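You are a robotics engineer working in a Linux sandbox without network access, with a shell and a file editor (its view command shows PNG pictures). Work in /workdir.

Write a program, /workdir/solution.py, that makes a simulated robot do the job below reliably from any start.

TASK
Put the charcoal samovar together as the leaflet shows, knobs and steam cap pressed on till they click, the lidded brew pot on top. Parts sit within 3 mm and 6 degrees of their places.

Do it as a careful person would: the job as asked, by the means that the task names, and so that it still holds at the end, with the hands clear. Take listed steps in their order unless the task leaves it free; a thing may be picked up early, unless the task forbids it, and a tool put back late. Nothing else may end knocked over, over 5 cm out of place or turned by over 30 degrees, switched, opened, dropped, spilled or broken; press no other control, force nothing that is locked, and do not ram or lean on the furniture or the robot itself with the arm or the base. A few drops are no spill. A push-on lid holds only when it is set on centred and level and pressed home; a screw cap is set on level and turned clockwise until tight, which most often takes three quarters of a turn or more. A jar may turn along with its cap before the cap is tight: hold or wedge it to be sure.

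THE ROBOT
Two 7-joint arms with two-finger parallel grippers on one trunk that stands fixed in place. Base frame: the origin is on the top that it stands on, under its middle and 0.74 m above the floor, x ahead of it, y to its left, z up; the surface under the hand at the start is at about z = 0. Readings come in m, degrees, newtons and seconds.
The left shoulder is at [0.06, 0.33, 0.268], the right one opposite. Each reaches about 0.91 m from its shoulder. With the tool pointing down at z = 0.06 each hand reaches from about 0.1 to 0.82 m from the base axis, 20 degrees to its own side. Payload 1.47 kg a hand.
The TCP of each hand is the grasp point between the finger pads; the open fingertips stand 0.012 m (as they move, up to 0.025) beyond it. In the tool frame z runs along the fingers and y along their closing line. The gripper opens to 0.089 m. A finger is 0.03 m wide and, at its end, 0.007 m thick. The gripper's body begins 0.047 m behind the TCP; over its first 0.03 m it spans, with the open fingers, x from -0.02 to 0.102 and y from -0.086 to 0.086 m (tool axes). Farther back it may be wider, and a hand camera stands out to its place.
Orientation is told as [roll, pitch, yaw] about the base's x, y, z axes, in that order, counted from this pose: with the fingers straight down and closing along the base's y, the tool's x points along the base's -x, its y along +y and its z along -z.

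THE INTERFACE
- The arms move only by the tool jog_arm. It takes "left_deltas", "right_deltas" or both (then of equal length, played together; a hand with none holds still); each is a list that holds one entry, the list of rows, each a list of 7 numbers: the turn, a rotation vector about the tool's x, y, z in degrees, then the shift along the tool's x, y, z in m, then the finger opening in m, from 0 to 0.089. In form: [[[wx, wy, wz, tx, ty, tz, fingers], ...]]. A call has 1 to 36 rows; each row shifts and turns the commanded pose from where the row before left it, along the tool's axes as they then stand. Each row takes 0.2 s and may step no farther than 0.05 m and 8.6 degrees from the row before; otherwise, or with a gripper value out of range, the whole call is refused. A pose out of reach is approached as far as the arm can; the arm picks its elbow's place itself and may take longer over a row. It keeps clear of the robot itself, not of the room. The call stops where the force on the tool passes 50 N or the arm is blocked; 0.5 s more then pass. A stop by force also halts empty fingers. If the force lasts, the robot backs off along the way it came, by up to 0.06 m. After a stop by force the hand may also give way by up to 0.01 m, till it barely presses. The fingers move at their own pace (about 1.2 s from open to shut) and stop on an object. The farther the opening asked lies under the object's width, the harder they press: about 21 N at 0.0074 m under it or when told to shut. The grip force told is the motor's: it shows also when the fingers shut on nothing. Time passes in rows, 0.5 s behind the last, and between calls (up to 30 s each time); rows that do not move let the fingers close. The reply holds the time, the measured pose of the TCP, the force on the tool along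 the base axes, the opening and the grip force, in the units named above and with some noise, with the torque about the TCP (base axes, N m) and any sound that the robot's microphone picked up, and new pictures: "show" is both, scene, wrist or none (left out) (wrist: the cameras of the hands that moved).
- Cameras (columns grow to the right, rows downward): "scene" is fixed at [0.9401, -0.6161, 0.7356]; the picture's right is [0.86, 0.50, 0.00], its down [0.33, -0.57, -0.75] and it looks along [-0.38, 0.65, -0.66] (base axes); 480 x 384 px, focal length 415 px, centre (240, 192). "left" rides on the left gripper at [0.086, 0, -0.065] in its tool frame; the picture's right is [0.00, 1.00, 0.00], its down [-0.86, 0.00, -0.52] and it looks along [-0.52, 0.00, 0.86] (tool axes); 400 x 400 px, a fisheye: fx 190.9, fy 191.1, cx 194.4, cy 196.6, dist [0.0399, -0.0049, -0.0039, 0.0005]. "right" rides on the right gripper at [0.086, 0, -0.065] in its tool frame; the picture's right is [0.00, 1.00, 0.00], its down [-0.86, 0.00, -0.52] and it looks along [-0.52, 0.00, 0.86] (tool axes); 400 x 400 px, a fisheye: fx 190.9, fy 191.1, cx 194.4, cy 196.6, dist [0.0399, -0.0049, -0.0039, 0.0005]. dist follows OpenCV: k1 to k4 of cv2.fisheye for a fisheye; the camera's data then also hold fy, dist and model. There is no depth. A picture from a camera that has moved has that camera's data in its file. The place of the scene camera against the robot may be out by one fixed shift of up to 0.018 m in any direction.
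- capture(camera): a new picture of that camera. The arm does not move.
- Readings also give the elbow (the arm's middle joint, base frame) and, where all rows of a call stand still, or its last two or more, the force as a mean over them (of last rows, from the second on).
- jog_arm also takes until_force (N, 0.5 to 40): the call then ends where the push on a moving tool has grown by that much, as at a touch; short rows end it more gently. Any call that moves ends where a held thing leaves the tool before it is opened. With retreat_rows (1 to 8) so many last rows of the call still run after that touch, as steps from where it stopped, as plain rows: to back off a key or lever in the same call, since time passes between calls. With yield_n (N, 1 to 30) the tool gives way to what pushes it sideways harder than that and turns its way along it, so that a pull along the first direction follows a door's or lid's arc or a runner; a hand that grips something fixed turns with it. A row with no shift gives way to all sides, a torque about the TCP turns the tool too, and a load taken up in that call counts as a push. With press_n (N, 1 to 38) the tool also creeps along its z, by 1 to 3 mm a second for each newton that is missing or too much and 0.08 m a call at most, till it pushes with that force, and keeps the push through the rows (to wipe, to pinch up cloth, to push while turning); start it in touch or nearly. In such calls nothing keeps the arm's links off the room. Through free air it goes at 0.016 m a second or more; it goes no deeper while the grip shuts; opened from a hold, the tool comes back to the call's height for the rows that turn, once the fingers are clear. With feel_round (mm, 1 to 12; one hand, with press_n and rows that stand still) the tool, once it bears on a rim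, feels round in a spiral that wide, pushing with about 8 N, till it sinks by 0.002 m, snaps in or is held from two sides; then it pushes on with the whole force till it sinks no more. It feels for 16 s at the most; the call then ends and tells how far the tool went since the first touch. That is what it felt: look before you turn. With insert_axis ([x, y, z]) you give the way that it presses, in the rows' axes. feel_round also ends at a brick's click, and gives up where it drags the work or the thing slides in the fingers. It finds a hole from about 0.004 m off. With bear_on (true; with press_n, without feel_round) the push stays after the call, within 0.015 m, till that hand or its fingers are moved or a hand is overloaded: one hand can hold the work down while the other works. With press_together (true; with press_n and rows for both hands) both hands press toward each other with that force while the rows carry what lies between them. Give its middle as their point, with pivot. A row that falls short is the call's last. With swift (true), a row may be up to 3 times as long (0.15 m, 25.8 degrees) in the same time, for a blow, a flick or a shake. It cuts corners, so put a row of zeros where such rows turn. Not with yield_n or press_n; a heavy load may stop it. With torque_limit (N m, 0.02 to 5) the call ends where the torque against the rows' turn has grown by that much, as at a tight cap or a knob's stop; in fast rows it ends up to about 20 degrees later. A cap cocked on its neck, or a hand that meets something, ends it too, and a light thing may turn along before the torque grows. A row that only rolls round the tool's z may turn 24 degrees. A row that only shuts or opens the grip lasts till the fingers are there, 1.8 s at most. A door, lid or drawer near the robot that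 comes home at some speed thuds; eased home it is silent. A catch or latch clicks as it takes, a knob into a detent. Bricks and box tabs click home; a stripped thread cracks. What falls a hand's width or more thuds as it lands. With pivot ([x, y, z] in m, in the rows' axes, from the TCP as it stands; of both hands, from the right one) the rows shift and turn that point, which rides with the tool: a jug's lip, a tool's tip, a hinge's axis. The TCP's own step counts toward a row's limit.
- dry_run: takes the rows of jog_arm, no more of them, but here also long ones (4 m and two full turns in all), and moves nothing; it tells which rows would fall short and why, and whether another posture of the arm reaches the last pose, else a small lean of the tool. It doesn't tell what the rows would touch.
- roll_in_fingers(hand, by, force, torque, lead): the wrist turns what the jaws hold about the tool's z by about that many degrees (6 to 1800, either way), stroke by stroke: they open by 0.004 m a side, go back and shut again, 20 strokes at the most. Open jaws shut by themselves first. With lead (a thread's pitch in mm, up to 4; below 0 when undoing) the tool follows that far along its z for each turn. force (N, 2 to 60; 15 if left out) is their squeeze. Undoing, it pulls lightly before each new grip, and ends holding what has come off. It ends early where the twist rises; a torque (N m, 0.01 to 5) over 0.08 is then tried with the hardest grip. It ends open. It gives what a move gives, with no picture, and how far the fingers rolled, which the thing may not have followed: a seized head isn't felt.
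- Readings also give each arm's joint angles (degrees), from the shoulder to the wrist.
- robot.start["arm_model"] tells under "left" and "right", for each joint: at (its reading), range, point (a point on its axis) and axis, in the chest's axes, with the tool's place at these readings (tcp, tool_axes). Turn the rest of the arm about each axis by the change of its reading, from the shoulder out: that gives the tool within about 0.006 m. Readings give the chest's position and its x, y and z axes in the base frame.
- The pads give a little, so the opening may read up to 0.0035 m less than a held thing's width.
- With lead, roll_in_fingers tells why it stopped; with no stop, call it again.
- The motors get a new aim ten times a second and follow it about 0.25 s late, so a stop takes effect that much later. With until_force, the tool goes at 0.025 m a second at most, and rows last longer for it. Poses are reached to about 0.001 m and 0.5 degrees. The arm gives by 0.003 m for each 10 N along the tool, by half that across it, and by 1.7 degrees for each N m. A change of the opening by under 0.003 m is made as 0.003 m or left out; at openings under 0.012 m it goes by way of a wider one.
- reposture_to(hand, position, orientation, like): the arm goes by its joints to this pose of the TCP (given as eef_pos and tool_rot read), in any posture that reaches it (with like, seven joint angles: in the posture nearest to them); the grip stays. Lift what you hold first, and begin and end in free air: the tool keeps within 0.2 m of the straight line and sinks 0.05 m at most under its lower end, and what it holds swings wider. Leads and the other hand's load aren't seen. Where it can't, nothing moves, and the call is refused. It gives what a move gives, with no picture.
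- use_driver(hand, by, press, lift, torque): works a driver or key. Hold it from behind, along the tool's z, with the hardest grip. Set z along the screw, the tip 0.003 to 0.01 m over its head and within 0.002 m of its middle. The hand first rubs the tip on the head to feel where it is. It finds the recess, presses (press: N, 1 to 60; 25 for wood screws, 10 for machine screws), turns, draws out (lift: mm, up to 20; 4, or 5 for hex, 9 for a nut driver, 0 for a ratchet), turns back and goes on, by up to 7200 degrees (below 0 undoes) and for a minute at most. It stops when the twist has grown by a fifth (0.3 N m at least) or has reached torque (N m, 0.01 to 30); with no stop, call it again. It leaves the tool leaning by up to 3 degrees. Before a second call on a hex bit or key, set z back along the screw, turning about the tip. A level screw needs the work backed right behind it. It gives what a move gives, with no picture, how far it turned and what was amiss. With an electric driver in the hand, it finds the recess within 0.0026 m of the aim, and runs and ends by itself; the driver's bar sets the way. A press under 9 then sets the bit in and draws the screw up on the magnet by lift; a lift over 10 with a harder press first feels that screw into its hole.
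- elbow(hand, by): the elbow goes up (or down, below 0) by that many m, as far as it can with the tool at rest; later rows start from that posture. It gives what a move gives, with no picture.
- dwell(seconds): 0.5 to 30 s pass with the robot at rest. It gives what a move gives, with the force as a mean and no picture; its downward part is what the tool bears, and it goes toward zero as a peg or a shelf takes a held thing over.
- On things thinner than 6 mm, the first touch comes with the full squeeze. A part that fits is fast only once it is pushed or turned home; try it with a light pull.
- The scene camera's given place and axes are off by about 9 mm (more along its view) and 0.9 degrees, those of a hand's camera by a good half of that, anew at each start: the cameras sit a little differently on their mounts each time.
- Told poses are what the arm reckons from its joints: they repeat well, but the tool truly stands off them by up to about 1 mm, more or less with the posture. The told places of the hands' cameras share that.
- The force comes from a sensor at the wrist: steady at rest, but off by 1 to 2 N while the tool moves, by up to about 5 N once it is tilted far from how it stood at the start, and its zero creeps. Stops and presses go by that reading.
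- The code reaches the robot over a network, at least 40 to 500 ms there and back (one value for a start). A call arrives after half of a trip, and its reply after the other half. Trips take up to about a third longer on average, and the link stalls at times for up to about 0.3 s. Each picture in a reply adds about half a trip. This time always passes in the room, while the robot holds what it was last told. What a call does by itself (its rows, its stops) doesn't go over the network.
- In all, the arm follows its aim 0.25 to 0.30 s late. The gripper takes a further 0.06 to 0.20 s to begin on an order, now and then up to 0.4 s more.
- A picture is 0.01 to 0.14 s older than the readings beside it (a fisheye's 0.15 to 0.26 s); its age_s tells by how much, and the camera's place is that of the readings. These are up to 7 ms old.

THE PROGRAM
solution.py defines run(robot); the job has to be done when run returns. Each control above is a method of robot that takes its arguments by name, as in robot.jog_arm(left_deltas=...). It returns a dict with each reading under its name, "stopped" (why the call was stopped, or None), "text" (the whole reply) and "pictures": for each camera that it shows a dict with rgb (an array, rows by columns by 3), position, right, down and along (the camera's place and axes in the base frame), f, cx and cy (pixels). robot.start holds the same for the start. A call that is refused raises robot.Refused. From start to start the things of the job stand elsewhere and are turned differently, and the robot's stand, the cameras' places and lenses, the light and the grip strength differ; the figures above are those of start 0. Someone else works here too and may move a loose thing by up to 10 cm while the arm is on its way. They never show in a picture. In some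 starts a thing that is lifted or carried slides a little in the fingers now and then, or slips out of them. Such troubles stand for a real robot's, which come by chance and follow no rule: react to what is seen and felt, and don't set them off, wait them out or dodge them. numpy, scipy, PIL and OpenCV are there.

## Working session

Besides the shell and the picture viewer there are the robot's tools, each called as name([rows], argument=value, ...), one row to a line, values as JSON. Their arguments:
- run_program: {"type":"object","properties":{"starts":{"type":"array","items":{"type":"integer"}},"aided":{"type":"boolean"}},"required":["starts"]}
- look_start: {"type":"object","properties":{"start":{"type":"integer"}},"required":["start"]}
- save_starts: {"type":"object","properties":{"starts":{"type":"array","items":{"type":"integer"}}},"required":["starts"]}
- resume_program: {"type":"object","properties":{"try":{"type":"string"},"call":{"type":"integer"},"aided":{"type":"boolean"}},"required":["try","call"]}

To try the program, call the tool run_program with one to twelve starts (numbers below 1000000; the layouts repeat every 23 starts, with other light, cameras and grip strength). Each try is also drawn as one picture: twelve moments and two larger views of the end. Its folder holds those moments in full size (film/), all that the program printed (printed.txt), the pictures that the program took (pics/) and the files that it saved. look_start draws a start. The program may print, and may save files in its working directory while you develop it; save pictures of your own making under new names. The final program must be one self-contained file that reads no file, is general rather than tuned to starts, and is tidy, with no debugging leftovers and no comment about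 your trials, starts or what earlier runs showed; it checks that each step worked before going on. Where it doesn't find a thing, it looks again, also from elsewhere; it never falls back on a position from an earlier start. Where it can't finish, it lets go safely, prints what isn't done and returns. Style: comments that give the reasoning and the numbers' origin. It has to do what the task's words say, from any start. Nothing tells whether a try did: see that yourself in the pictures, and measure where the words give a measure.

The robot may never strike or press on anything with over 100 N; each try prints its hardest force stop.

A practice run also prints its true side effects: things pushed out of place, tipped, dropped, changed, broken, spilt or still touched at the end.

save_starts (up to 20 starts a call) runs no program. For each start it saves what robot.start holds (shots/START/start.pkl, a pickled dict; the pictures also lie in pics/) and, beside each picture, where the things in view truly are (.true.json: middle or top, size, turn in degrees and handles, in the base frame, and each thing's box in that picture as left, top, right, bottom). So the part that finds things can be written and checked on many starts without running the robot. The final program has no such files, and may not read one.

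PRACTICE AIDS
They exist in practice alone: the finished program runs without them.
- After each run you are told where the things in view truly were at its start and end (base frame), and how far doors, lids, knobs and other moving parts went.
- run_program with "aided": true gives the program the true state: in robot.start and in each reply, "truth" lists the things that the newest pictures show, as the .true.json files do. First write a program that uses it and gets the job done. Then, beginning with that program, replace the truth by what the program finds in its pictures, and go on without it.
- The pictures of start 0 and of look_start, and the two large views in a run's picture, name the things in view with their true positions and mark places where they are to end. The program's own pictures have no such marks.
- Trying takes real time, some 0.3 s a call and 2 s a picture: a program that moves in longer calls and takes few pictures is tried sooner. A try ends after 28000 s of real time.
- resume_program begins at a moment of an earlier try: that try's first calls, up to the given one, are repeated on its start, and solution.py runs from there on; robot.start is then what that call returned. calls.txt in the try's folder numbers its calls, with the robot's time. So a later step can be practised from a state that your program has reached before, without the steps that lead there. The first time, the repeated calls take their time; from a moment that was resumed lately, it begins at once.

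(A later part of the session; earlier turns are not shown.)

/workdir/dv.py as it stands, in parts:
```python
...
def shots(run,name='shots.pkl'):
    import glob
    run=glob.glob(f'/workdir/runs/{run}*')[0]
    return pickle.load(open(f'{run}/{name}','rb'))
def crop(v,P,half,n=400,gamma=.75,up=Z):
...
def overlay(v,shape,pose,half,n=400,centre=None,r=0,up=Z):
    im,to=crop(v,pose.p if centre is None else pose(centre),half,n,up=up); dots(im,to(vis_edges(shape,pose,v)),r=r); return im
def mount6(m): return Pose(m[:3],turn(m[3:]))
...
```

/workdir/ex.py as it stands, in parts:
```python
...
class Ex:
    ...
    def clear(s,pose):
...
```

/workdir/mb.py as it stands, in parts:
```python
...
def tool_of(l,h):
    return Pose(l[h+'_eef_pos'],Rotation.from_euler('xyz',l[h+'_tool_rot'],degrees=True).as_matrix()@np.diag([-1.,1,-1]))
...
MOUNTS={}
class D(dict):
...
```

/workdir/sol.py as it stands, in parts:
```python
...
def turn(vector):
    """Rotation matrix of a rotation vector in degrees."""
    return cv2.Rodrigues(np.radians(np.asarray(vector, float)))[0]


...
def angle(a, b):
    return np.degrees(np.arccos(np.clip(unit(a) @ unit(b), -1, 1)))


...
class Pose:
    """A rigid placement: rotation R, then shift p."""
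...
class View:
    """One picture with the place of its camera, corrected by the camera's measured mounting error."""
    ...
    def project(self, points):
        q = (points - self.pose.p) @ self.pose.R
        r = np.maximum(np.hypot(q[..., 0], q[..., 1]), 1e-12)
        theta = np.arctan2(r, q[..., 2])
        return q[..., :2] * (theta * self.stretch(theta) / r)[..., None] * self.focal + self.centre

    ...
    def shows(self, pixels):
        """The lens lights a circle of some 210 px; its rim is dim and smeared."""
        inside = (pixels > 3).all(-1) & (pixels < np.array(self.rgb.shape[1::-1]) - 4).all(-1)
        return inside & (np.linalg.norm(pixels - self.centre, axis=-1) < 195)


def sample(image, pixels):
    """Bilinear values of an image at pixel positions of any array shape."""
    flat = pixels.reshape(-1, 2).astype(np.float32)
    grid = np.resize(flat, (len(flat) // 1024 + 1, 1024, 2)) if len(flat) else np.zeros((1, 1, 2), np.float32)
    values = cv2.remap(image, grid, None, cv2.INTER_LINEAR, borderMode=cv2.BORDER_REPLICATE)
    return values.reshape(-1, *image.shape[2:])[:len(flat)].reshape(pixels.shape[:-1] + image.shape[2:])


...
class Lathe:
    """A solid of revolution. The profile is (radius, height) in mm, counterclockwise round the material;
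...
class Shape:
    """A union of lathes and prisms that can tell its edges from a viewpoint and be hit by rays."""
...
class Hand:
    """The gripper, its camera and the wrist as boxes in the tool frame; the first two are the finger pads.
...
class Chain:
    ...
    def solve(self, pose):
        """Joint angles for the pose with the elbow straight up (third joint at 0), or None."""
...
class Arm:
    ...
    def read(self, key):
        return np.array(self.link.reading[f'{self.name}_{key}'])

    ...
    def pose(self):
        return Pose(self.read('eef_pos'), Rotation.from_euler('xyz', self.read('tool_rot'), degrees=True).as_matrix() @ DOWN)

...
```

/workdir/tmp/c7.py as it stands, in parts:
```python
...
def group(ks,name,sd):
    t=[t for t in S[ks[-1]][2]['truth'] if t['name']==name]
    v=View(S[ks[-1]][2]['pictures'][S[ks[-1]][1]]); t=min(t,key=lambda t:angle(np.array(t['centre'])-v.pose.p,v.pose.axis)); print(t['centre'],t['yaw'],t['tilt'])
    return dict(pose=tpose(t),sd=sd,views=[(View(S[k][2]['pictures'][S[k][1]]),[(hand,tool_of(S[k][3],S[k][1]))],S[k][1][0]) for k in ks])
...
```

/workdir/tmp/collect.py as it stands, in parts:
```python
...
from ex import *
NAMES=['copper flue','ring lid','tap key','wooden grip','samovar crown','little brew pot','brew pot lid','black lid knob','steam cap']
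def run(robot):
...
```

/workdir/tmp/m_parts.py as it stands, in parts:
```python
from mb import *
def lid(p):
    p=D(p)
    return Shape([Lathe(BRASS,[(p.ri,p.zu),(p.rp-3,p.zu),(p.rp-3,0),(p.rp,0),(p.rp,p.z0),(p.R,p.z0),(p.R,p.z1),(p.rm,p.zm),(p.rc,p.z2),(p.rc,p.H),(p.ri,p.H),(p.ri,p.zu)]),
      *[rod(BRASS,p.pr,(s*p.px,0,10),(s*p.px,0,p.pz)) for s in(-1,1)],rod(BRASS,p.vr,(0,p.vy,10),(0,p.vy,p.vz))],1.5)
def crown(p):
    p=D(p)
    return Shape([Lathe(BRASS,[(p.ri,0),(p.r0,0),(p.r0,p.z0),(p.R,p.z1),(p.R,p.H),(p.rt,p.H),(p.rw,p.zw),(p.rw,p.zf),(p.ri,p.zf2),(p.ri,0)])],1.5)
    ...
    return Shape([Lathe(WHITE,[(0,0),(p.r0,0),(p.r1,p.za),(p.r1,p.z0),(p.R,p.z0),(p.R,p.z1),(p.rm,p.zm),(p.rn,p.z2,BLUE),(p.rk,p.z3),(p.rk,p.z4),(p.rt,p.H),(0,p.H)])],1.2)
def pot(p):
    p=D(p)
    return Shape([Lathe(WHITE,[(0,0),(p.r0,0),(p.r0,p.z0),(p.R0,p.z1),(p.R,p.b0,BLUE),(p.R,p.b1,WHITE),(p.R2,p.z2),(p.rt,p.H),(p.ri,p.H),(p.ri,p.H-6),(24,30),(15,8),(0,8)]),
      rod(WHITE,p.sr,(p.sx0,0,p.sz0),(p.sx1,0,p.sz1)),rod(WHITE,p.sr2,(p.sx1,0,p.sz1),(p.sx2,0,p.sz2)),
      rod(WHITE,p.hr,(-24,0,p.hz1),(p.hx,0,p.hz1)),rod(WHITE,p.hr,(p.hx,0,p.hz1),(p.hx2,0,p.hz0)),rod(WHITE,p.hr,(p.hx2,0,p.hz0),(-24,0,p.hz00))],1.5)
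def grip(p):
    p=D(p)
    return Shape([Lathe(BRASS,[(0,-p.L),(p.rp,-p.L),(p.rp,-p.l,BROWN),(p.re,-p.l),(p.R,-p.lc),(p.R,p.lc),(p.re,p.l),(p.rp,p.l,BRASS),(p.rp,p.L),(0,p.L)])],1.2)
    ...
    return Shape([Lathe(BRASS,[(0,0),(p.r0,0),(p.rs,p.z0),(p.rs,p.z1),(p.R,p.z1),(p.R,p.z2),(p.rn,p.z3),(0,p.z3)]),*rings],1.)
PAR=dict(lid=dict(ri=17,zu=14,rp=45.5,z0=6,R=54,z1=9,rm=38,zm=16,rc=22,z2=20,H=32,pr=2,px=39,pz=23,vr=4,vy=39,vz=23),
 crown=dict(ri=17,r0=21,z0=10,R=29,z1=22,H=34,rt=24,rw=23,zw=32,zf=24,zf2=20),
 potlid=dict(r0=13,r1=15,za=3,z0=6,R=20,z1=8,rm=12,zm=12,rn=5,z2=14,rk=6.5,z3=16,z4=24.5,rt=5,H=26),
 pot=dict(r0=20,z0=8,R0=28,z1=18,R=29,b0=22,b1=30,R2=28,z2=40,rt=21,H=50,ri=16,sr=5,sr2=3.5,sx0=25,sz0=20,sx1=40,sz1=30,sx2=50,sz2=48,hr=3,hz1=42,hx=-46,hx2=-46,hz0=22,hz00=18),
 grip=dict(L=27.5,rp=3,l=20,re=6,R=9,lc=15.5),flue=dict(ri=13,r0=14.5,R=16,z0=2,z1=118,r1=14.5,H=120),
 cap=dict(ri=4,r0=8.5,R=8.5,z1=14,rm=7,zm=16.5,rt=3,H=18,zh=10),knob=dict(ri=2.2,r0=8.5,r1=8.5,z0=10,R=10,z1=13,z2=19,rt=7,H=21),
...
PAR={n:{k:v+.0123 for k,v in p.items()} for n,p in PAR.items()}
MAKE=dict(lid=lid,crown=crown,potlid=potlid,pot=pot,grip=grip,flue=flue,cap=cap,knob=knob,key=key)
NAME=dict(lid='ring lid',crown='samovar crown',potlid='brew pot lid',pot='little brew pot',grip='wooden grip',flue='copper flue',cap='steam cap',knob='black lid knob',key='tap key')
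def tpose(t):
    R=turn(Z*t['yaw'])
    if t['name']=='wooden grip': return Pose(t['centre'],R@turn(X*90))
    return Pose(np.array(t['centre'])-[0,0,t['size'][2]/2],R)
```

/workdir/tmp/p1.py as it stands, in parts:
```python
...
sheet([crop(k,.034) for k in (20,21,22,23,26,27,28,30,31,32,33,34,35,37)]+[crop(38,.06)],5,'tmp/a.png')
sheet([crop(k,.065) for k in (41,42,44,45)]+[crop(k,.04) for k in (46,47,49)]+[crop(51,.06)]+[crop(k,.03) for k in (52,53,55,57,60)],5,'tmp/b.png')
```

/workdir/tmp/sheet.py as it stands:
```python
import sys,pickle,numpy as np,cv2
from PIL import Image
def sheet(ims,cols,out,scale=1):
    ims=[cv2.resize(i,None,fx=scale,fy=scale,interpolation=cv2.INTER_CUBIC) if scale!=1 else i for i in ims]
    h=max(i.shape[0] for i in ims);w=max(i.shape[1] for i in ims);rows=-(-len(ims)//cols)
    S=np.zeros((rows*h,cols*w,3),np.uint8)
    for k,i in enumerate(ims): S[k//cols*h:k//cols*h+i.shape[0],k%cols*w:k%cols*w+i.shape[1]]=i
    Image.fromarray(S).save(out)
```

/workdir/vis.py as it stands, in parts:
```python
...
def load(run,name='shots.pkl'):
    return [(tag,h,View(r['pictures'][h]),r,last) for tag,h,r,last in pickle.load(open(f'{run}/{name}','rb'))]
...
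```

```bash
cd /workdir
./py - <<'E'
from dv import *
for st in ('012_start1/','012_start15'):
    S=pickle.load(open(f'runs/{st}/shots.pkl','rb')); print(st)
    for k,(tag,h,r,l) in enumerate(S[:13]):
        print(k,tag,h,np.round(l[h+'_joint angles']).astype(int),np.round(l[h+'_eef_pos'],2),np.round(l[h+'_tool_rot']), '|',np.round(l['right_joint angles']).astype(int) if k in(0,9) else '')
for st in (0,7,15,8,13,3):
    l=pickle.load(open(f'runs/012_start{st}/shots.pkl','rb'))[-1][3]; print(st,np.round(l['left_joint angles']).astype(int),l['left_elbow'],np.round(l['right_joint angles']).astype(int),l['right_elbow'])
E
```

```text
012_start1/
0 survey left [  29   -2  -18  122   11   66 -124] [0.47 0.21 0.21] [ 0. 12. 50.] | [ 13 -41 -25 131 -16  87  -6]
1 survey left [ 28   3 -17 119  14  53 -67] [0.55 0.2  0.21] [  0.  12. 110.] | 
2 survey left [ 27   6 -19 117   7  45 -16] [0.59 0.24 0.21] [  0.  12. 160.] | 
3 survey left [ 27   6 -23 117  -4  47  27] [0.59 0.3  0.21] [   0.   12. -160.] | 
4 survey left [ 28   2 -25 120 -14  56  80] [0.55 0.34 0.21] [   0.   12. -110.] | 
5 survey left [ 27  -4 -22 123 -11  69 140] [0.47 0.33 0.21] [  0.  12. -50.] | 
6 cal left [ 38  33  -6  76   4  70 147] [ 0.58 -0.02  0.2 ] [  0.  -1. -64.] | 
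7 cal left [ 45  41  -3  64 -23  75  94] [ 0.6  -0.06  0.21] [   0.   24. -135.] | 
8 cal left [ 20  35  21  78 -12  55  -3] [ 0.61 -0.07  0.21] [ -0.  14. 135.] | 
9 cal left [ 12  58  41  43 -10  90 -97] [ 0.6  -0.06  0.21] [ 0. 24. 45.] | [ 12 -41 -25 131 -16  87  -6]
10 survey right [ -2  -4   7 123  -9  69 138] [ 0.47 -0.33  0.21] [ 0. 12. 50.] | 
11 survey right [ -2   2   5 119 -14  56  81] [ 0.55 -0.34  0.21] [  0.  12. 110.] | 
12 survey right [ -2   6   8 117  -8  47  30] [ 0.59 -0.3   0.21] [  0.  12. 160.] | 
012_start15
0 survey left [  30   -3  -19  122   11   66 -124] [0.47 0.21 0.21] [ 0. 12. 50.] | [ 14 -41 -26 131 -17  87  -5]
1 survey left [ 28   4 -17 118  15  53 -67] [0.55 0.2  0.21] [  0.  12. 110.] | 
2 survey left [ 28   6 -20 116   6  46 -16] [0.59 0.24 0.21] [  0.  12. 160.] | 
3 survey left [ 28   6 -24 117  -4  47  27] [0.59 0.3  0.21] [   0.   12. -160.] | 
4 survey left [ 28   2 -26 120 -13  56  80] [0.55 0.34 0.21] [   0.   12. -110.] | 
5 survey left [ 27  -4 -22 123 -11  70 140] [0.47 0.33 0.21] [  0.  12. -50.] | 
6 cal left [ 38  30 -12  81   7  68 161] [0.6  0.02 0.2 ] [ -0.  -1. -45.] | 
7 cal left [ 42  37  -5  72 -22  70  91] [ 0.63 -0.01  0.21] [   0.   24. -135.] | 
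8 cal left [ 16  33  19  81  -8  54 -10] [ 0.64 -0.02  0.21] [ -0.  14. 135.] | 
9 cal left [   8   57   38   43   -7   92 -102] [ 0.63 -0.    0.21] [-0. 24. 45.] | [ 14 -41 -26 131 -16  87  -5]
10 survey right [ -1  -4   6 123  -9  69 138] [ 0.47 -0.33  0.21] [ 0. 12. 50.] | 
11 survey right [ -1   2   4 120 -14  56  81] [ 0.55 -0.34  0.21] [ -0.  12. 110.] | 
12 survey right [ -1   6   7 117  -8  46  30] [ 0.59 -0.3   0.21] [ -0.  12. 160.] | 
0 [-36 -37   8 132   5  84 -29] [-0.0449, 0.2457, 0.5329] [ 36  60 -41  65  32  70 118] [0.3032, -0.198, 0.379]
7 [-36 -37   8 132   5  84 -29] [-0.0451, 0.2449, 0.5331] [ 18  54 -21  66  12  67 119] [0.318, -0.2648, 0.4011]
15 [-33 -36   7 132   4  84 -28] [-0.045, 0.2531, 0.536] [ 29  62 -47  65  23  75 110] [0.32, -0.2301, 0.371]
8 [-140   54  141  130  -30   96   12] [-0.0812, 0.4921, 0.474] [ 31  40 -31  77  14  72 121] [0.2642, -0.237, 0.4639]
13 [-44 -37  14 132   8  84 -34] [-0.0292, 0.226, 0.532] [ 13  45 -12  78   3  61 124] [0.3009, -0.287, 0.4369]
3 [-149   48  145  130  -25   92    5] [-0.0872, 0.4531, 0.4959] [ 28  44 -31  87  18  59 114] [0.2829, -0.2439, 0.4461]
```

```bash
cd /workdir && ls runs/012_start7/film | head -20 && ./py - <<'E'
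from dv import *
import glob
from PIL import Image
ims=[np.array(Image.open(sorted(glob.glob(f'runs/012_start{s}/film/*'))[k]).convert('RGB')) for s,k in((7,11),(15,11),(1,1),(15,1),(15,2),(0,11))]
sheet(ims,3,'tmp/a.png')
E
```

```text
00_0s.png
01_20s.png
02_32s.png
03_56s.png
04_80s.png
05_93s.png
06_123s.png
07_139s.png
08_170s.png
09_208s.png
10_240s.png
11_280s.png
```

View /workdir/tmp/a.png

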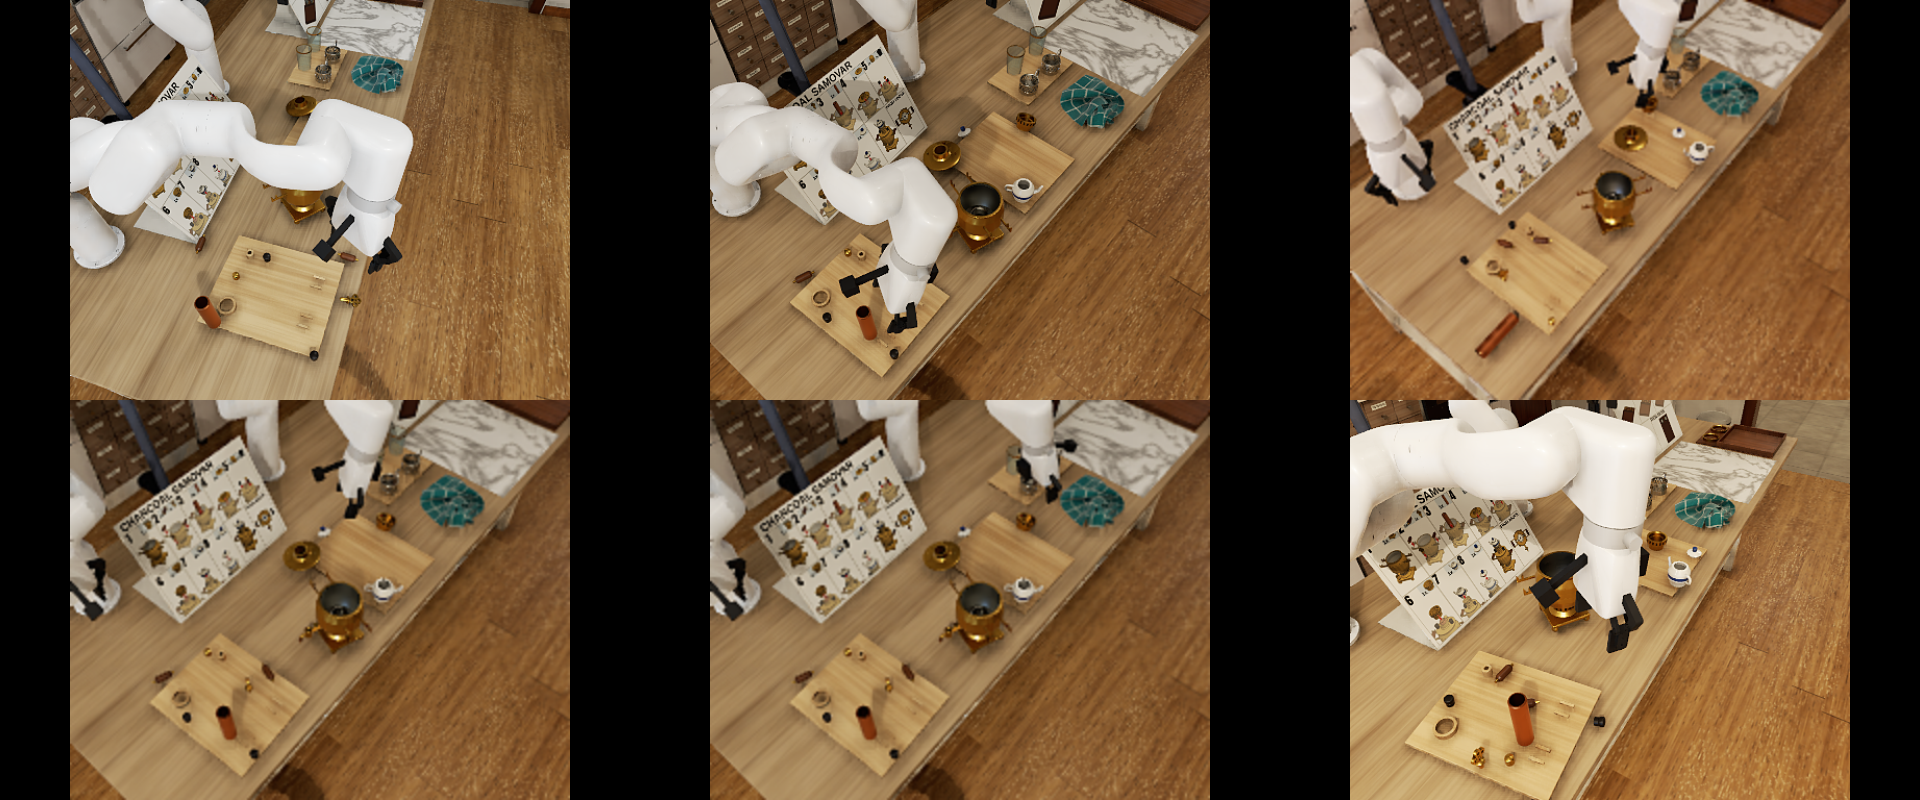

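```bash
cd /workdir && head -8 runs/012_start15/calls.txt | cut -c1-150; tail -4 runs/012_start7/calls.txt; ./py - <<'E'
from dv import *
for k in range(23):
    s=pickle.load(open(f'shots/{k}/start.pkl','rb'))
    if k in(0,1,2,7,13,15,16): print(k,s['left_eef_pos'],s['left_tool_rot'],np.round(s['left_joint angles']).astype(int),s['right_eef_pos'],np.round(s['right_joint angles']).astype(int),s['chest position'])
for st in(1,15):
  S=pickle.load(open(f'runs/012_start{st}/shots.pkl','rb'))
  for k,(tag,h,r,l) in enumerate(S):
    if 17<k<34: print(k,tag[:14],h,l['t'],np.round(l[h+'_joint angles']).astype(int),np.round(l[h+'_eef_pos'],2),np.round(l[h+'_tool_rot']).astype(int))
  break
E
grep -n -v 'jog_arm$\|capture$' runs/012_start1/calls.txt | head
```

```text
1 5.7 s jog_arm
2 11.6 s jog_arm
3 16.6 s jog_arm
4 16.8 s capture
5 20.4 s jog_arm
6 20.8 s capture
7 23.9 s jog_arm
8 24.2 s capture
112 272.1 s capture
113 278.0 s jog_arm
114 278.1 s capture
115 280.1 s jog_arm
0 [0.3784, 0.1007, 0.4007] [0.0, 0.0, 0.0] [  38  -15   -2  104    0   91 -144] [0.358, -0.1575, 0.4008] [  64  -27  -24  111  -11   94 -138] [-0.0001, -0.0, 0.2679]
1 [0.3735, 0.1173, 0.4012] [0.0, 0.0, 0.0] [  50  -18  -13  106   -4   91 -142] [0.3672, -0.2807, 0.375] [  75  -48  -39  120  -28  100 -138] [-0.0001, 0.0001, 0.2681]
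2 [0.3517, 0.1728, 0.383] [0.0, 0.0, 0.0] [  61  -30  -23  117  -11   91 -139] [0.3557, -0.1628, 0.3265] [  60  -30  -23  126  -11   82 -139] [-0.0002, 0.0002, 0.2678]
7 [0.4557, 0.0832, 0.3874] [0.0, 0.0, 0.0] [  27   -1    5   92    0   89 -148] [0.3664, -0.2828, 0.3419] [  71  -49  -39  126  -28   95 -139] [0.0, 0.0, 0.2682]
13 [0.363, 0.1474, 0.3786] [0.0, 0.0, 0.0] [  42  -23   -8  115   -3   88 -146] [0.3513, -0.1732, 0.3695] [  64  -32  -25  120  -13   90 -138] [-0.0, 0.0, 0.268]
15 [0.3698, 0.1284, 0.4043] [0.0, 0.0, 0.0] [  51  -20  -14  107   -5   92 -142] [0.4123, -0.2104, 0.3142] [  79  -34  -46  122  -24   83 -139] [0.0, 0.0, 0.268]
16 [0.3883, 0.0438, 0.3144] [0.0, -0.1, -0.2] [  36   -9    4  112    1   76 -140] [0.3582, -0.2934, 0.3298] [  69  -51  -39  129  -29   94 -140] [0.0001, -0.0, 0.2679]
18 cal right 82.3 [23 27  1 84  4 67 61] [ 0.61 -0.07  0.21] [ -3  -3 141]
19 cal right 84.0 [24 26  0 85  6 67 67] [ 0.6  -0.06  0.21] [ -3  -4 136]
20 close samovar  left 92.5 [ -50   15   38  137    4   42 -137] [0.45 0.38 0.04] [-1 16 59]
21 close samovar  left 98.9 [-74 -21  74 151  39  33 -32] [0.44 0.35 0.09] [  0   7 180]
22 close samovar  left 104.6 [-90 -62  85 140  61  70  74] [0.43 0.36 0.09] [  0   7 -60]
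23 close ring lid left 109.5 [-81 -24  96 133  24  52 119] [0.46 0.22 0.11] [  0   7 -60]
24 close ring lid left 115.2 [-37   3  53 139  -8  32  23] [0.49 0.2  0.11] [  0   7 180]
25 close ring lid left 120.9 [ -19    3   36  136    8   44 -109] [0.46 0.19 0.11] [ 0  7 60]
26 close brew pot left 124.4 [ -27   25   29  114   -7   48 -116] [0.57 0.31 0.08] [ 0  7 60]
27 close brew pot left 130.6 [-18  18  20 125 -11  31  10] [0.57 0.32 0.08] [  0   7 180]
28 close brew pot left 136.7 [ -9  23  13 114 -15  49 134] [0.57 0.32 0.08] [  0   7 -60]
29 close little b left 139.8 [ -4  36  14  86 -15  64 135] [0.66 0.28 0.12] [  0   7 -60]
30 close little b left 145.6 [-20  37  33  92 -26  50  21] [0.69 0.27 0.12] [  0   7 180]
31 close little b left 151.3 [-34  50  56  85 -35  69 -94] [0.66 0.25 0.12] [ 0  7 60]
32 close black li right 163.3 [  65  -32  -88  150  -40   45 -109] [ 0.38 -0.42  0.05] [  0   7 -60]
33 close black li right 169.4 [ 20 -12 -42 164 -17  19  -6] [ 0.37 -0.42  0.05] [  0   7 180]
51:51 106.6 s elbow
70:70 152.9 s elbow
```

```bash
cd /workdir
cat > tmp/ds.py <<'E'
"""dataset access"""
from m_parts import *
import glob,re
def runs(): return {int(re.search(r'start(\d+)',d).group(1)):d for d in sorted(glob.glob('/workdir/runs/01[12]_start*'))}
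def load(st): return pickle.load(open(runs()[st]+'/shots.pkl','rb'))
class HS:
    def __init__(s,w): s.h=Hand(w)
    def cast(s,eye,rays): return s.h.cast(eye,rays),None
def sampose(t): return Pose([*t['centre'][:2],0],turn(Z*t['yaw']))@Pose([0,.029,0])
def hid(l,h): return [(HS(l[h+'_grip_width']),tool_of(l,h))]
E
cat > tmp/c9.py <<'E'
from ds import *
import m_sam
G,M,par=pickle.load(open('tmp/g008b.pkl','rb')); del G
out={}
for st in runs():
    S=load(st); MOUNTS.clear(); groups={}
    for h in('left','right'): MOUNTS[h]=[np.zeros(6),np.r_[[.006]*3,[.6]*3]]
    for tag,h,r,l in S:
        t=[t for t in r['truth'] if t['name']=='charcoal samovar']
        if not t: continue
        p=sampose(t[0]); v=View(r['pictures'][h])
        if np.linalg.norm(v.pose.p-p.p-[0,0,.1])>.3 or angle(p.p+[0,0,.1]-v.pose.p,v.pose.axis)>45: continue
        groups.setdefault(tuple(t[0]['centre']),dict(pose=p,sd=[.001,.001,1e-9,1e-9,1e-9,.5],views=[]))['views'].append((v,hid(l,h),h))
    G=list(groups.values())
    solve(m_sam.make,par,{},G,[12,12,10,8,6,4],inner=False,viewsd=(1e-6,1e-4),verbose=False)
    solve(m_sam.make,par,{},G,[3,2,2,1.5,1.5],verbose=False)
    out[st]={h:MOUNTS[h][0][:6].copy() for h in MOUNTS}
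    print(st,[len(g['views']) for g in G],*[(out[st][h]*[1e3,1e3,1e3,1,1,1]).round(1) for h in out[st]],[(g['pose'].inv(Pose([*k[:2],0]).p)*1e3).round(1)[:2] for k,g in groups.items()])
pickle.dump(out,open('tmp/mounts.pkl','wb'))
S=load(0)
for tag,h,r,l in S[:22:2]:
    im=r['pictures'][h]['rgb']; print(tag,h,np.median(im[60:220,100:300].reshape(-1,3),0),np.median(im[365:385,170:220].reshape(-1,3),0))
E
time ./py tmp/c9.py
```

```text
16 [13] [ 0.   1.3 -1.9 -0.3 -0.2 -0.4] [-3.1 -2.9  6.3 -0.  -0.7  0.3] [array([ -0.1, -28.6])]
21 [10] [ 3.   5.6 13.5  0.1  0.6  0.1] [ 0.4 -0.5 -8.2 -0.1 -0.4  0.1] [array([  0.4, -28.4])]
0 [8] [-2.2 -1.9  7.2 -0.1  0.4 -0.5] [ 0.7  0.5 -3.4 -0.2 -0.6 -0.2] [array([ -0.1, -28.9])]
1 [9] [-6.8 -2.5 -3.5 -0.7  0.2 -0.2] [-2.1 -1.1  4.8 -0.2 -0.2 -0.3] [array([  0.1, -27.8])]
13 [8] [ 2.8  1.2 -2.8  0.4 -0.2 -0. ] [-1.9  1.1  3.  -0.4  0.2  0. ] [array([ -0.3, -27.5])]
15 [8] [ 4.7  3.  -3.2 -0.  -0.5  1.7] [  4.4  -4.1 -11.1   0.9  -0.9   1.2] [array([  1.3, -29.1])]
19 [9] [ 1.3  7.5  0.9 -0.1 -0.2 -0.5] [ 3.2 -0.   2.1 -0.6 -0.9  0.2] [array([ -0.3, -28.1])]
2 [8] [-2.4 -0.5  6.2  0.5  0.3  0.1] [ 2.2 -3.6 -3.7  0.2  0.4  0.7] [array([ -0.9, -28.1])]
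3 [8] [ 2.5 -0.1  2.8 -0.5  0.6  1. ] [-3.8 -0.5 -2.3 -0.3 -0.2  1.2] [array([  0.7, -28.3])]
5 [11] [-5.5  4.8 -7.1 -0.5  0.3 -0.7] [ 1.   4.9  2.2 -0.2  0.4 -0.4] [array([ -0.2, -28.7])]
7 [10] [ 0.1 -3.6 -1.7 -0.3  0.2  0.1] [ 8.  -2.8 -5.3 -0.2 -0.1  0.1] [array([  0.8, -28.4])]
8 [11] [ 3.6 -1.1 -1.9 -0.4 -0.3  0.6] [ 3.2 -0.3 -0.8  0.   0.1 -0. ] [array([ -0.7, -28.5])]
survey left [165. 128.  79.] [174. 158. 143.]
survey left [173. 140.  89.] [161. 140. 117.]
survey left [175. 139.  87.] [149.  122.5  93. ]
cal left [157. 121.  78.] [145. 126.  99.]
cal left [167. 135.  88.] [156.  136.5 113.5]
survey right [202. 165. 108.] [213. 200. 186.]
survey right [197. 162. 103.] [213. 200. 184.]
survey right [190. 152.  97.] [146. 124.  96.]
cal right [165. 125.  76.] [161. 139. 111.]
cal right [191. 150.  96.] [228. 211. 191.]
close ring lid left [154. 113.  64.] [152.  136.5 122. ]
real	0m39.679s
user	0m37.493s
sys	0m1.864s
```

```bash
cd /workdir && python3 - <<'E'
s=open('tmp/m_parts.py').read()
i=s.index('def lid(p)'); j=s.index('def crown')
s=s[:i]+'''def lid(p):
    p=D(p)
    return Shape([Lathe(BRASS,[(p.rb,0),(p.rp0,0),(p.rp,p.z0),(p.R,p.z0),(p.R,p.z1),(p.rm,p.zm),(p.rc,p.z2),(p.rc,p.H),(p.ri,p.H),(p.ri,p.zu),(p.rb,0)]),
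      *[rod(BRASS,p.pr,(s*p.px,0,10),(s*p.px,0,p.pz)) for s in(-1,1)],rod(BRASS,p.vr,(0,p.vy,10),(0,p.vy,p.vz))],1.5)
'''+s[j:]
i=s.index('def pot(p)'); j=s.index('def grip')
s=s[:i]+'''def pot(p):
    p=D(p)
    return Shape([Lathe(WHITE,[(0,0),(p.r0,0),(p.r00,p.z0),(p.R0,p.z1),(p.R,p.b0,BLUE),(p.R,p.b1,WHITE),(p.R2,p.z2),(p.rt,p.H),(p.ri,p.H),(p.ri,p.H-6),(24,30),(15,8),(0,8)]),
      rod(WHITE,p.sr,(-24,0,p.sz0),(p.sx1,0,p.sz1)),rod(WHITE,p.sr2,(p.sx1,0,p.sz1),(p.sx2,0,p.sz2)),
      rod(WHITE,p.hr,(23,0,p.hz0),(p.hx1,0,p.hz1)),rod(WHITE,p.hr,(p.hx1,0,p.hz1),(p.hx2,0,p.hz2)),rod(WHITE,p.hr,(p.hx2,0,p.hz2),(p.hx3,0,p.hz3)),rod(WHITE,p.hr,(p.hx3,0,p.hz3),(26,0,p.hz4))],1.5)
'''+s[j:]
i=s.index('PAR=dict(lid'); j=s.index('PAR={n')
s=s[:i]+'''PAR=dict(lid=dict(ri=16.6,rb=19,zu=3,rp0=43,rp=46,z0=7,R=54,z1=10,rm=42,zm=13.5,rc=21.6,z2=17,H=32,pr=1.6,px=40,pz=21,vr=3.4,vy=40,vz=21),
 crown=dict(ri=17.5,r0=21.4,z0=8,R=29,z1=23,H=34,rt=24.2,rw=23,zw=32,zf=24,zf2=22),
 potlid=dict(r0=13,r1=15,za=3,z0=6,R=20,z1=8,rm=12,zm=12,rn=6,z2=14,rk=6.8,z3=16,z4=24.5,rt=5,H=26),
 pot=dict(r0=20,r00=21,z0=10,R0=28,z1=19,R=29,b0=22,b1=30,R2=27,z2=39,rt=20,H=50,ri=16,sr=4.5,sr2=3,sz0=22,sx1=-40,sz1=28,sx2=-48,sz2=49,hr=3,hz0=42,hx1=42,hz1=43,hx2=48,hz2=32,hx3=42,hz3=22,hz4=18),
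 grip=dict(L=27.5,rp=3,l=20,re=6,R=9,lc=15.5),flue=dict(ri=13,r0=15.5,R=16,z0=1,z1=118,r1=14.5,H=120),
 cap=dict(ri=4,r0=8.5,R=8.5,z1=14,rm=7,zm=16.5,rt=3,H=18,zh=10),knob=dict(ri=2.2,r0=8.5,r1=8.5,z0=10,R=10,z1=13,z2=19,rt=7,H=21),
 key=dict(hi=3.4,ho=6.9,t=3,zc=37.5,dx=9.1,dz=8.5,r0=3.5,rs=4.7,z0=1.2,z1=17,R=9,z2=19.2,rn=3.6,z3=22))
'''+s[j:]
s=s.replace("    return Pose(np.array(t['centre'])-[0,0,t['size'][2]/2],R)","    return Pose([*t['centre'][:2],round(t['centre'][2]-t['size'][2]/2,2)],R)")
open('tmp/m_parts.py','w').write(s)
E
cat > tmp/c10.py <<'E'
from ds import *
MO=pickle.load(open('tmp/mounts.pkl','rb')); groups={n:[] for n in MAKE}
for st in runs():
    if st in(15,1): continue
    S=load(st)
    for h in MO[st]: MOUNTS[f'{st}{h}']=[MO[st][h],np.full(6,1e-7)]
    for n,name in NAME.items():
        G={}
        for tag,h,r,l in S:
            if tag!='close '+name: continue
            v=View(r['pictures'][h]); t=min([t for t in r['truth'] if t['name']==name],key=lambda t:angle(np.array(t['centre'])-v.pose.p,v.pose.axis))
            if t['tilt']>1 and not(n=='grip' and t['centre'][2] in(.009,.019)): continue
            G.setdefault(tuple(t['centre']),dict(pose=tpose(t),t=t,sd=[.001,.001,1e-5,1e-6,1e-6,.5],views=[]))['views'].append((v,hid(l,h),f'{st}{h}'))
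        groups[n]+=[g for g in G.values() if len(g['views'])>=3]
for run,names in(('009',('lid','cap','knob','key','flue')),('010',('grip','crown','pot','potlid'))):
    S=shots(run); M=pickle.load(open('tmp/m009.pkl','rb'))
    for h in M: MOUNTS['11'+h]=[M[h][0][:6],np.full(6,1e-7)]
    for n in names:
        views=[]
        for tag,h,r,l in S:
            if tag!='seen '+NAME[n]: continue
            o='left' if h=='right' else 'right'; T=tool_of(l,o); t=[t for t in r['truth'] if t['name']==NAME[n] and t['centre'][2]>.2]
            v=View(r['pictures'][h]); v.told=T.inv@v.told; views.append((v,[(HS(l[o+'_grip_width']),Pose()),(HS(l[h+'_grip_width']),T.inv@tool_of(l,h))],'11'+h))
            if t: t=t[0]; pose=T.inv@(Pose(np.array(t['centre'])-[0,0,t['size'][2]/2],turn(Z*t['yaw'])) if n!='grip' else tpose(t))
        if n!='grip': groups[n].append(dict(pose=pose,sd=[.001]*3+[1]*3,views=views))
ims=[]; out={}
for n in MAKE:
    print(n,len(groups[n])); p=PAR[n]; G=groups[n][-9:]
    solve(MAKE[n],p,{},G,[4,3],inner=False,verbose=False)
    import io,contextlib; f=io.StringIO()
    with contextlib.redirect_stdout(f): sh=solve(MAKE[n],p,{k:1.5 if n=='pot' else .7 for k in p},G,[3,3,2,2,2,1.5,1.5] if n=='pot' else [2,2,1.5,1.5,1.5])
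    print(f.getvalue().split('\n')[0]); 
    if n=='pot': print([(g['pose'].inv([*g['t']['centre'][:2],0])*1e3).round(1)[:2] for g in G[:-1]])
    H=p.get('H',53 if n=='key' else 0); half=max(H,2*p['R'],55*(n=='grip'),100*(n=='pot'))*.65e-3
    ims+=[overlay(g['views'][k][0],sh,g['pose'],half,300,(0,0,H/2e3),up=g['pose'].axis if n!='grip' else Z) for g,k in((G[0],0),(G[-1],0))]
sheet(ims,6,'tmp/a.png'); pickle.dump(PAR,open('tmp/par.pkl','wb'))
E
time ./py tmp/c10.py
```

```text
lid 9
med 0.215 15717 ri=16.41(0.04) rb=19.30(0.44) zu=3.43(0.19) rp0=43.05(0.32) rp=46.07(0.58) z0=9.99(0.14) R=53.99(0.04) z1=9.99(0.12) rm=42.48(0.68) zm=13.97(0.37) rc=21.60(0.06) z2=17.63(0.28) H=32.13(0.11) pr=1.50(0.11) px=40.03(0.15) pz=20.89(0.23) vr=3.34(0.14) vy=40.01(0.19) vz=21.28(0.24)
crown 8
med 0.299 9664 ri=17.98(0.06) r0=20.54(0.12) z0=7.94(0.43) R=29.05(0.03) z1=23.32(0.20) H=34.32(0.10) rt=24.40(0.05) rw=22.63(0.13) zw=29.99(0.48) zf=24.73(0.30) zf2=20.70(0.25)
potlid 9
med 0.168 7037 r0=10.42(0.54) r1=15.11(0.20) za=1.61(0.21) z0=8.71(0.13) R=20.17(0.70) z1=8.87(0.10) rm=12.09(0.66) zm=12.06(0.35) rn=5.01(0.15) z2=13.55(0.35) rk=6.62(0.05) z3=21.34(0.45) z4=24.69(0.14) rt=6.75(0.05) H=24.45(0.14)
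pot 11
med 0.205 13060 r0=21.17(0.09) r00=22.52(0.50) z0=11.31(1.24) R0=26.60(0.58) z1=19.86(1.35) R=28.79(0.05) b0=25.24(0.14) b1=33.03(0.15) R2=28.64(0.08) z2=39.75(0.25) rt=21.11(0.05) H=52.38(0.11) ri=15.56(0.05) sr=5.08(0.08) sr2=3.26(0.06) sz0=20.38(0.54) sx1=-39.62(0.22) sz1=30.99(0.32) sx2=-47.90(0.10) sz2=50.24(0.17) hr=2.92(0.04) hz0=44.56(0.33) hx1=42.76(0.19) hz1=45.24(0.22) hx2=46.60(0.18) hz2=32.79(0.39) hx3=42.74(0.39) hz3=25.85(0.33) hz4=21.06(0.45)
[array([-0.8, -0.7]), array([-0.2, -0.4]), array([-1. , -0.6]), array([-1.2,  0.9]), array([-1.1,  0.1]), array([-2. ,  0.8]), array([0.3, 0.1]), array([-0.1,  0.5])]
grip 18
med 0.202 4197 L=27.44(0.08) rp=2.83(0.06) l=19.97(0.06) re=5.75(0.09) R=8.68(0.03) lc=14.95(0.16)
flue 8
med 0.196 5379 ri=12.55(0.04) r0=14.61(0.17) R=15.67(0.03) z0=2.73(0.37) z1=117.98(0.45) r1=14.83(0.06) H=120.66(0.11)
cap 9
med 0.322 2945 ri=4.06(0.61) r0=8.05(0.07) R=8.16(0.08) z1=14.34(0.46) rm=8.05(0.06) zm=14.84(0.16) rt=2.98(0.70) H=17.26(0.51) zh=10.01(0.70)
knob 15
med 0.214 3608 ri=2.23(0.70) r0=7.76(0.06) r1=8.38(0.13) z0=9.65(0.64) R=9.35(0.06) z1=15.09(0.49) z2=18.33(0.26) rt=9.38(0.05) H=18.45(0.14)
key 9
med 0.444 9517 hi=3.37(0.12) ho=6.61(0.07) t=2.75(0.04) zc=38.54(0.13) dx=9.10(0.09) dz=8.06(0.12) r0=1.41(0.47) rs=4.25(0.09) z0=2.11(0.31) z1=19.25(0.21) R=9.01(0.70) z2=20.52(0.21) rn=3.62(0.69) z3=22.02(0.47)
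real	0m18.452s
user	0m17.568s
sys	0m0.872s
```

View /workdir/tmp/a.png

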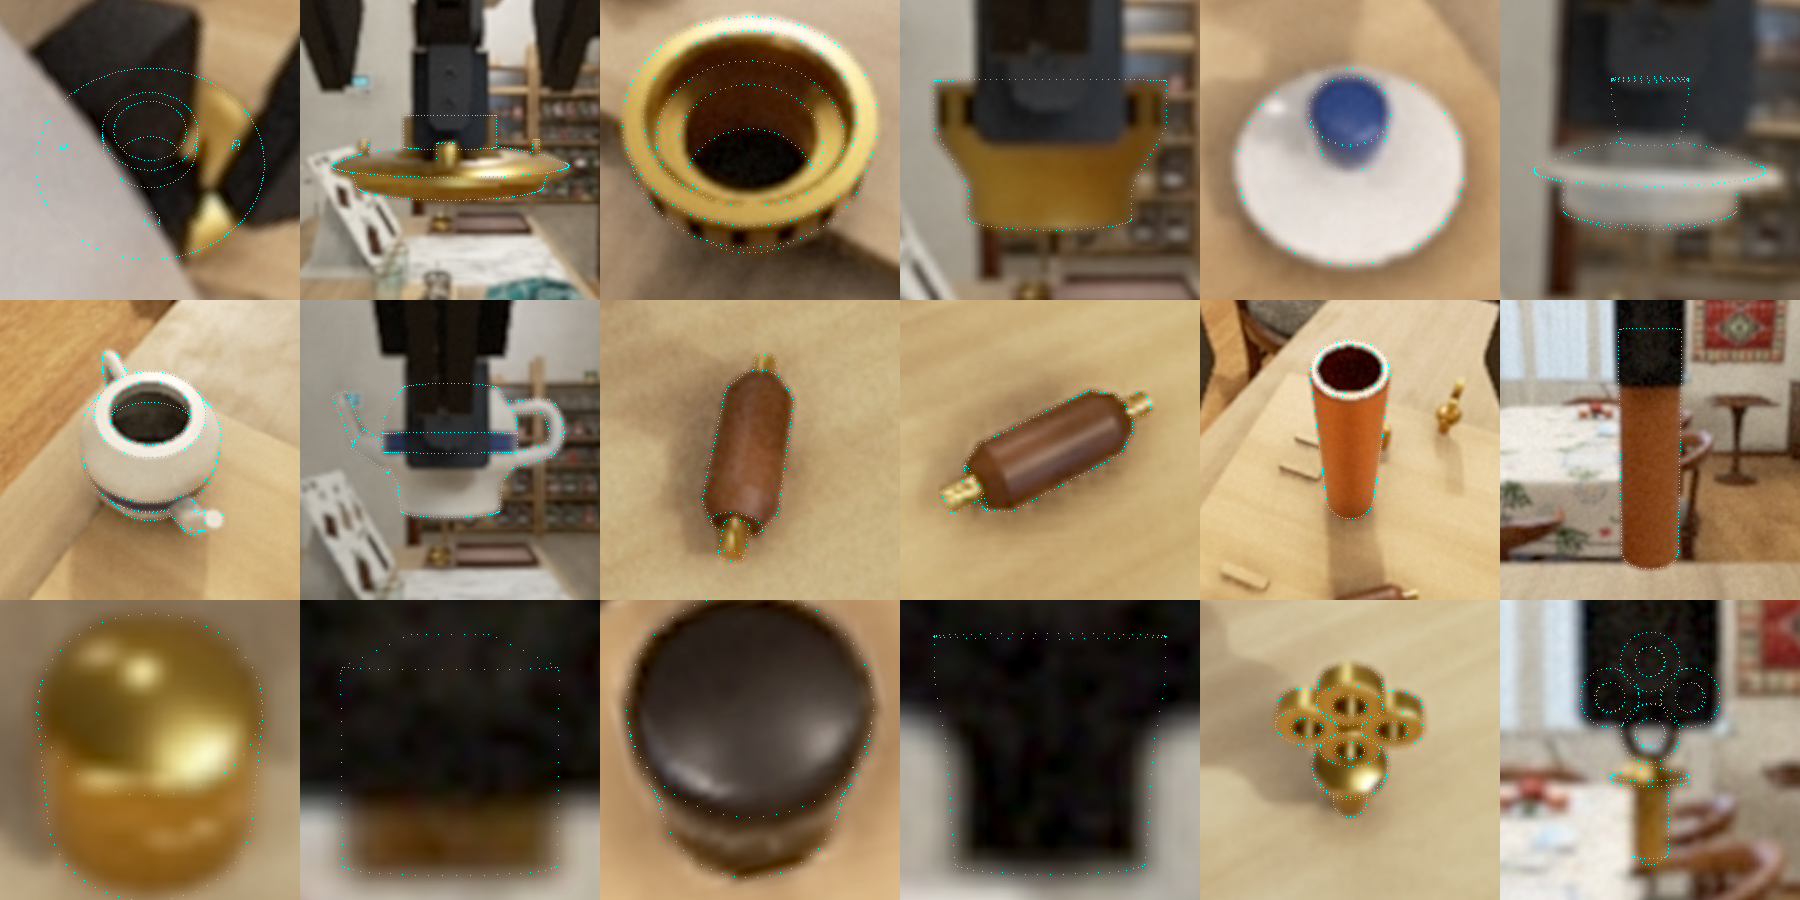

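```bash
cd /workdir
cat > tmp/v7.py <<'E'
from ds import *
MO=pickle.load(open('tmp/mounts.pkl','rb')); ims=[]; sc=1.6
def ortho(S,st,B,z,tags):
    g=np.stack(np.meshgrid(np.arange(-135,135,1/sc),np.arange(160,-160,-1/sc)),-1); Q=B(np.dstack([g*1e-3,np.full(g.shape[:2],z)]))
    best=[]
    for tag,h,r,l in S:
        if not tag.startswith(tags) or h!='right': continue
        v=View(r['pictures'][h],mount6(MO[st][h])); uv=v.project(Q); ok=v.shows(uv)&(uv[...,1]<225)
        d=np.linalg.norm(Q-v.pose.p,axis=2); best.append((np.where(ok,d**2/(v.pose.p[2]),9),sample(v.image,uv)))
    D_=np.array([b[0] for b in best]); I=np.array([b[1] for b in best]); k=np.argsort(D_,0)[:3]
    return np.median(np.take_along_axis(I,k[...,None],0),0).astype(np.uint8)
for st in(0,3,7,13):
    S=load(st); t=[t for s in S for t in s[2]['truth'] if t['name']=='polishing board'][0]
    im=ortho(S,st,Pose([*t['centre'][:2],0],turn(Z*t['yaw'])),.016,('close','survey'))
    for x in range(-120,121,40): im[::4,int((x+135)*sc)]=(0,0,255); cv2.putText(im,str(x),(int((x+135)*sc)-10,10),0,.35,(255,0,0))
    for y in range(-120,121,40): im[int((160-y)*sc),::4]=(0,0,255); cv2.putText(im,str(y),(0,int((160-y)*sc)),0,.35,(255,0,0))
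    ims.append(im)
sheet(ims,4,'tmp/a.png')
ims=[]
for st,name in((16,'copper flue'),(16,'black lid knob'),(21,'steam cap'),(3,'steam cap'),(2,'tap key'),(7,'tap key'),(5,'black lid knob')):
    for tag,h,r,l in load(st):
        if tag!='close '+name: continue
        v=View(r['pictures'][h],mount6(MO[st][h])); t=min([t for t in r['truth'] if t['name']==name],key=lambda t:angle(np.array(t['centre'])-v.pose.p,v.pose.axis))
        if t['tilt']>30: ims.append(crop(v,t['centre'],max(t['size'])*.6+.006,210)[0])
sheet(ims,8,'tmp/b.png')
E
./py tmp/v7.py
```

```text
(no output)
```

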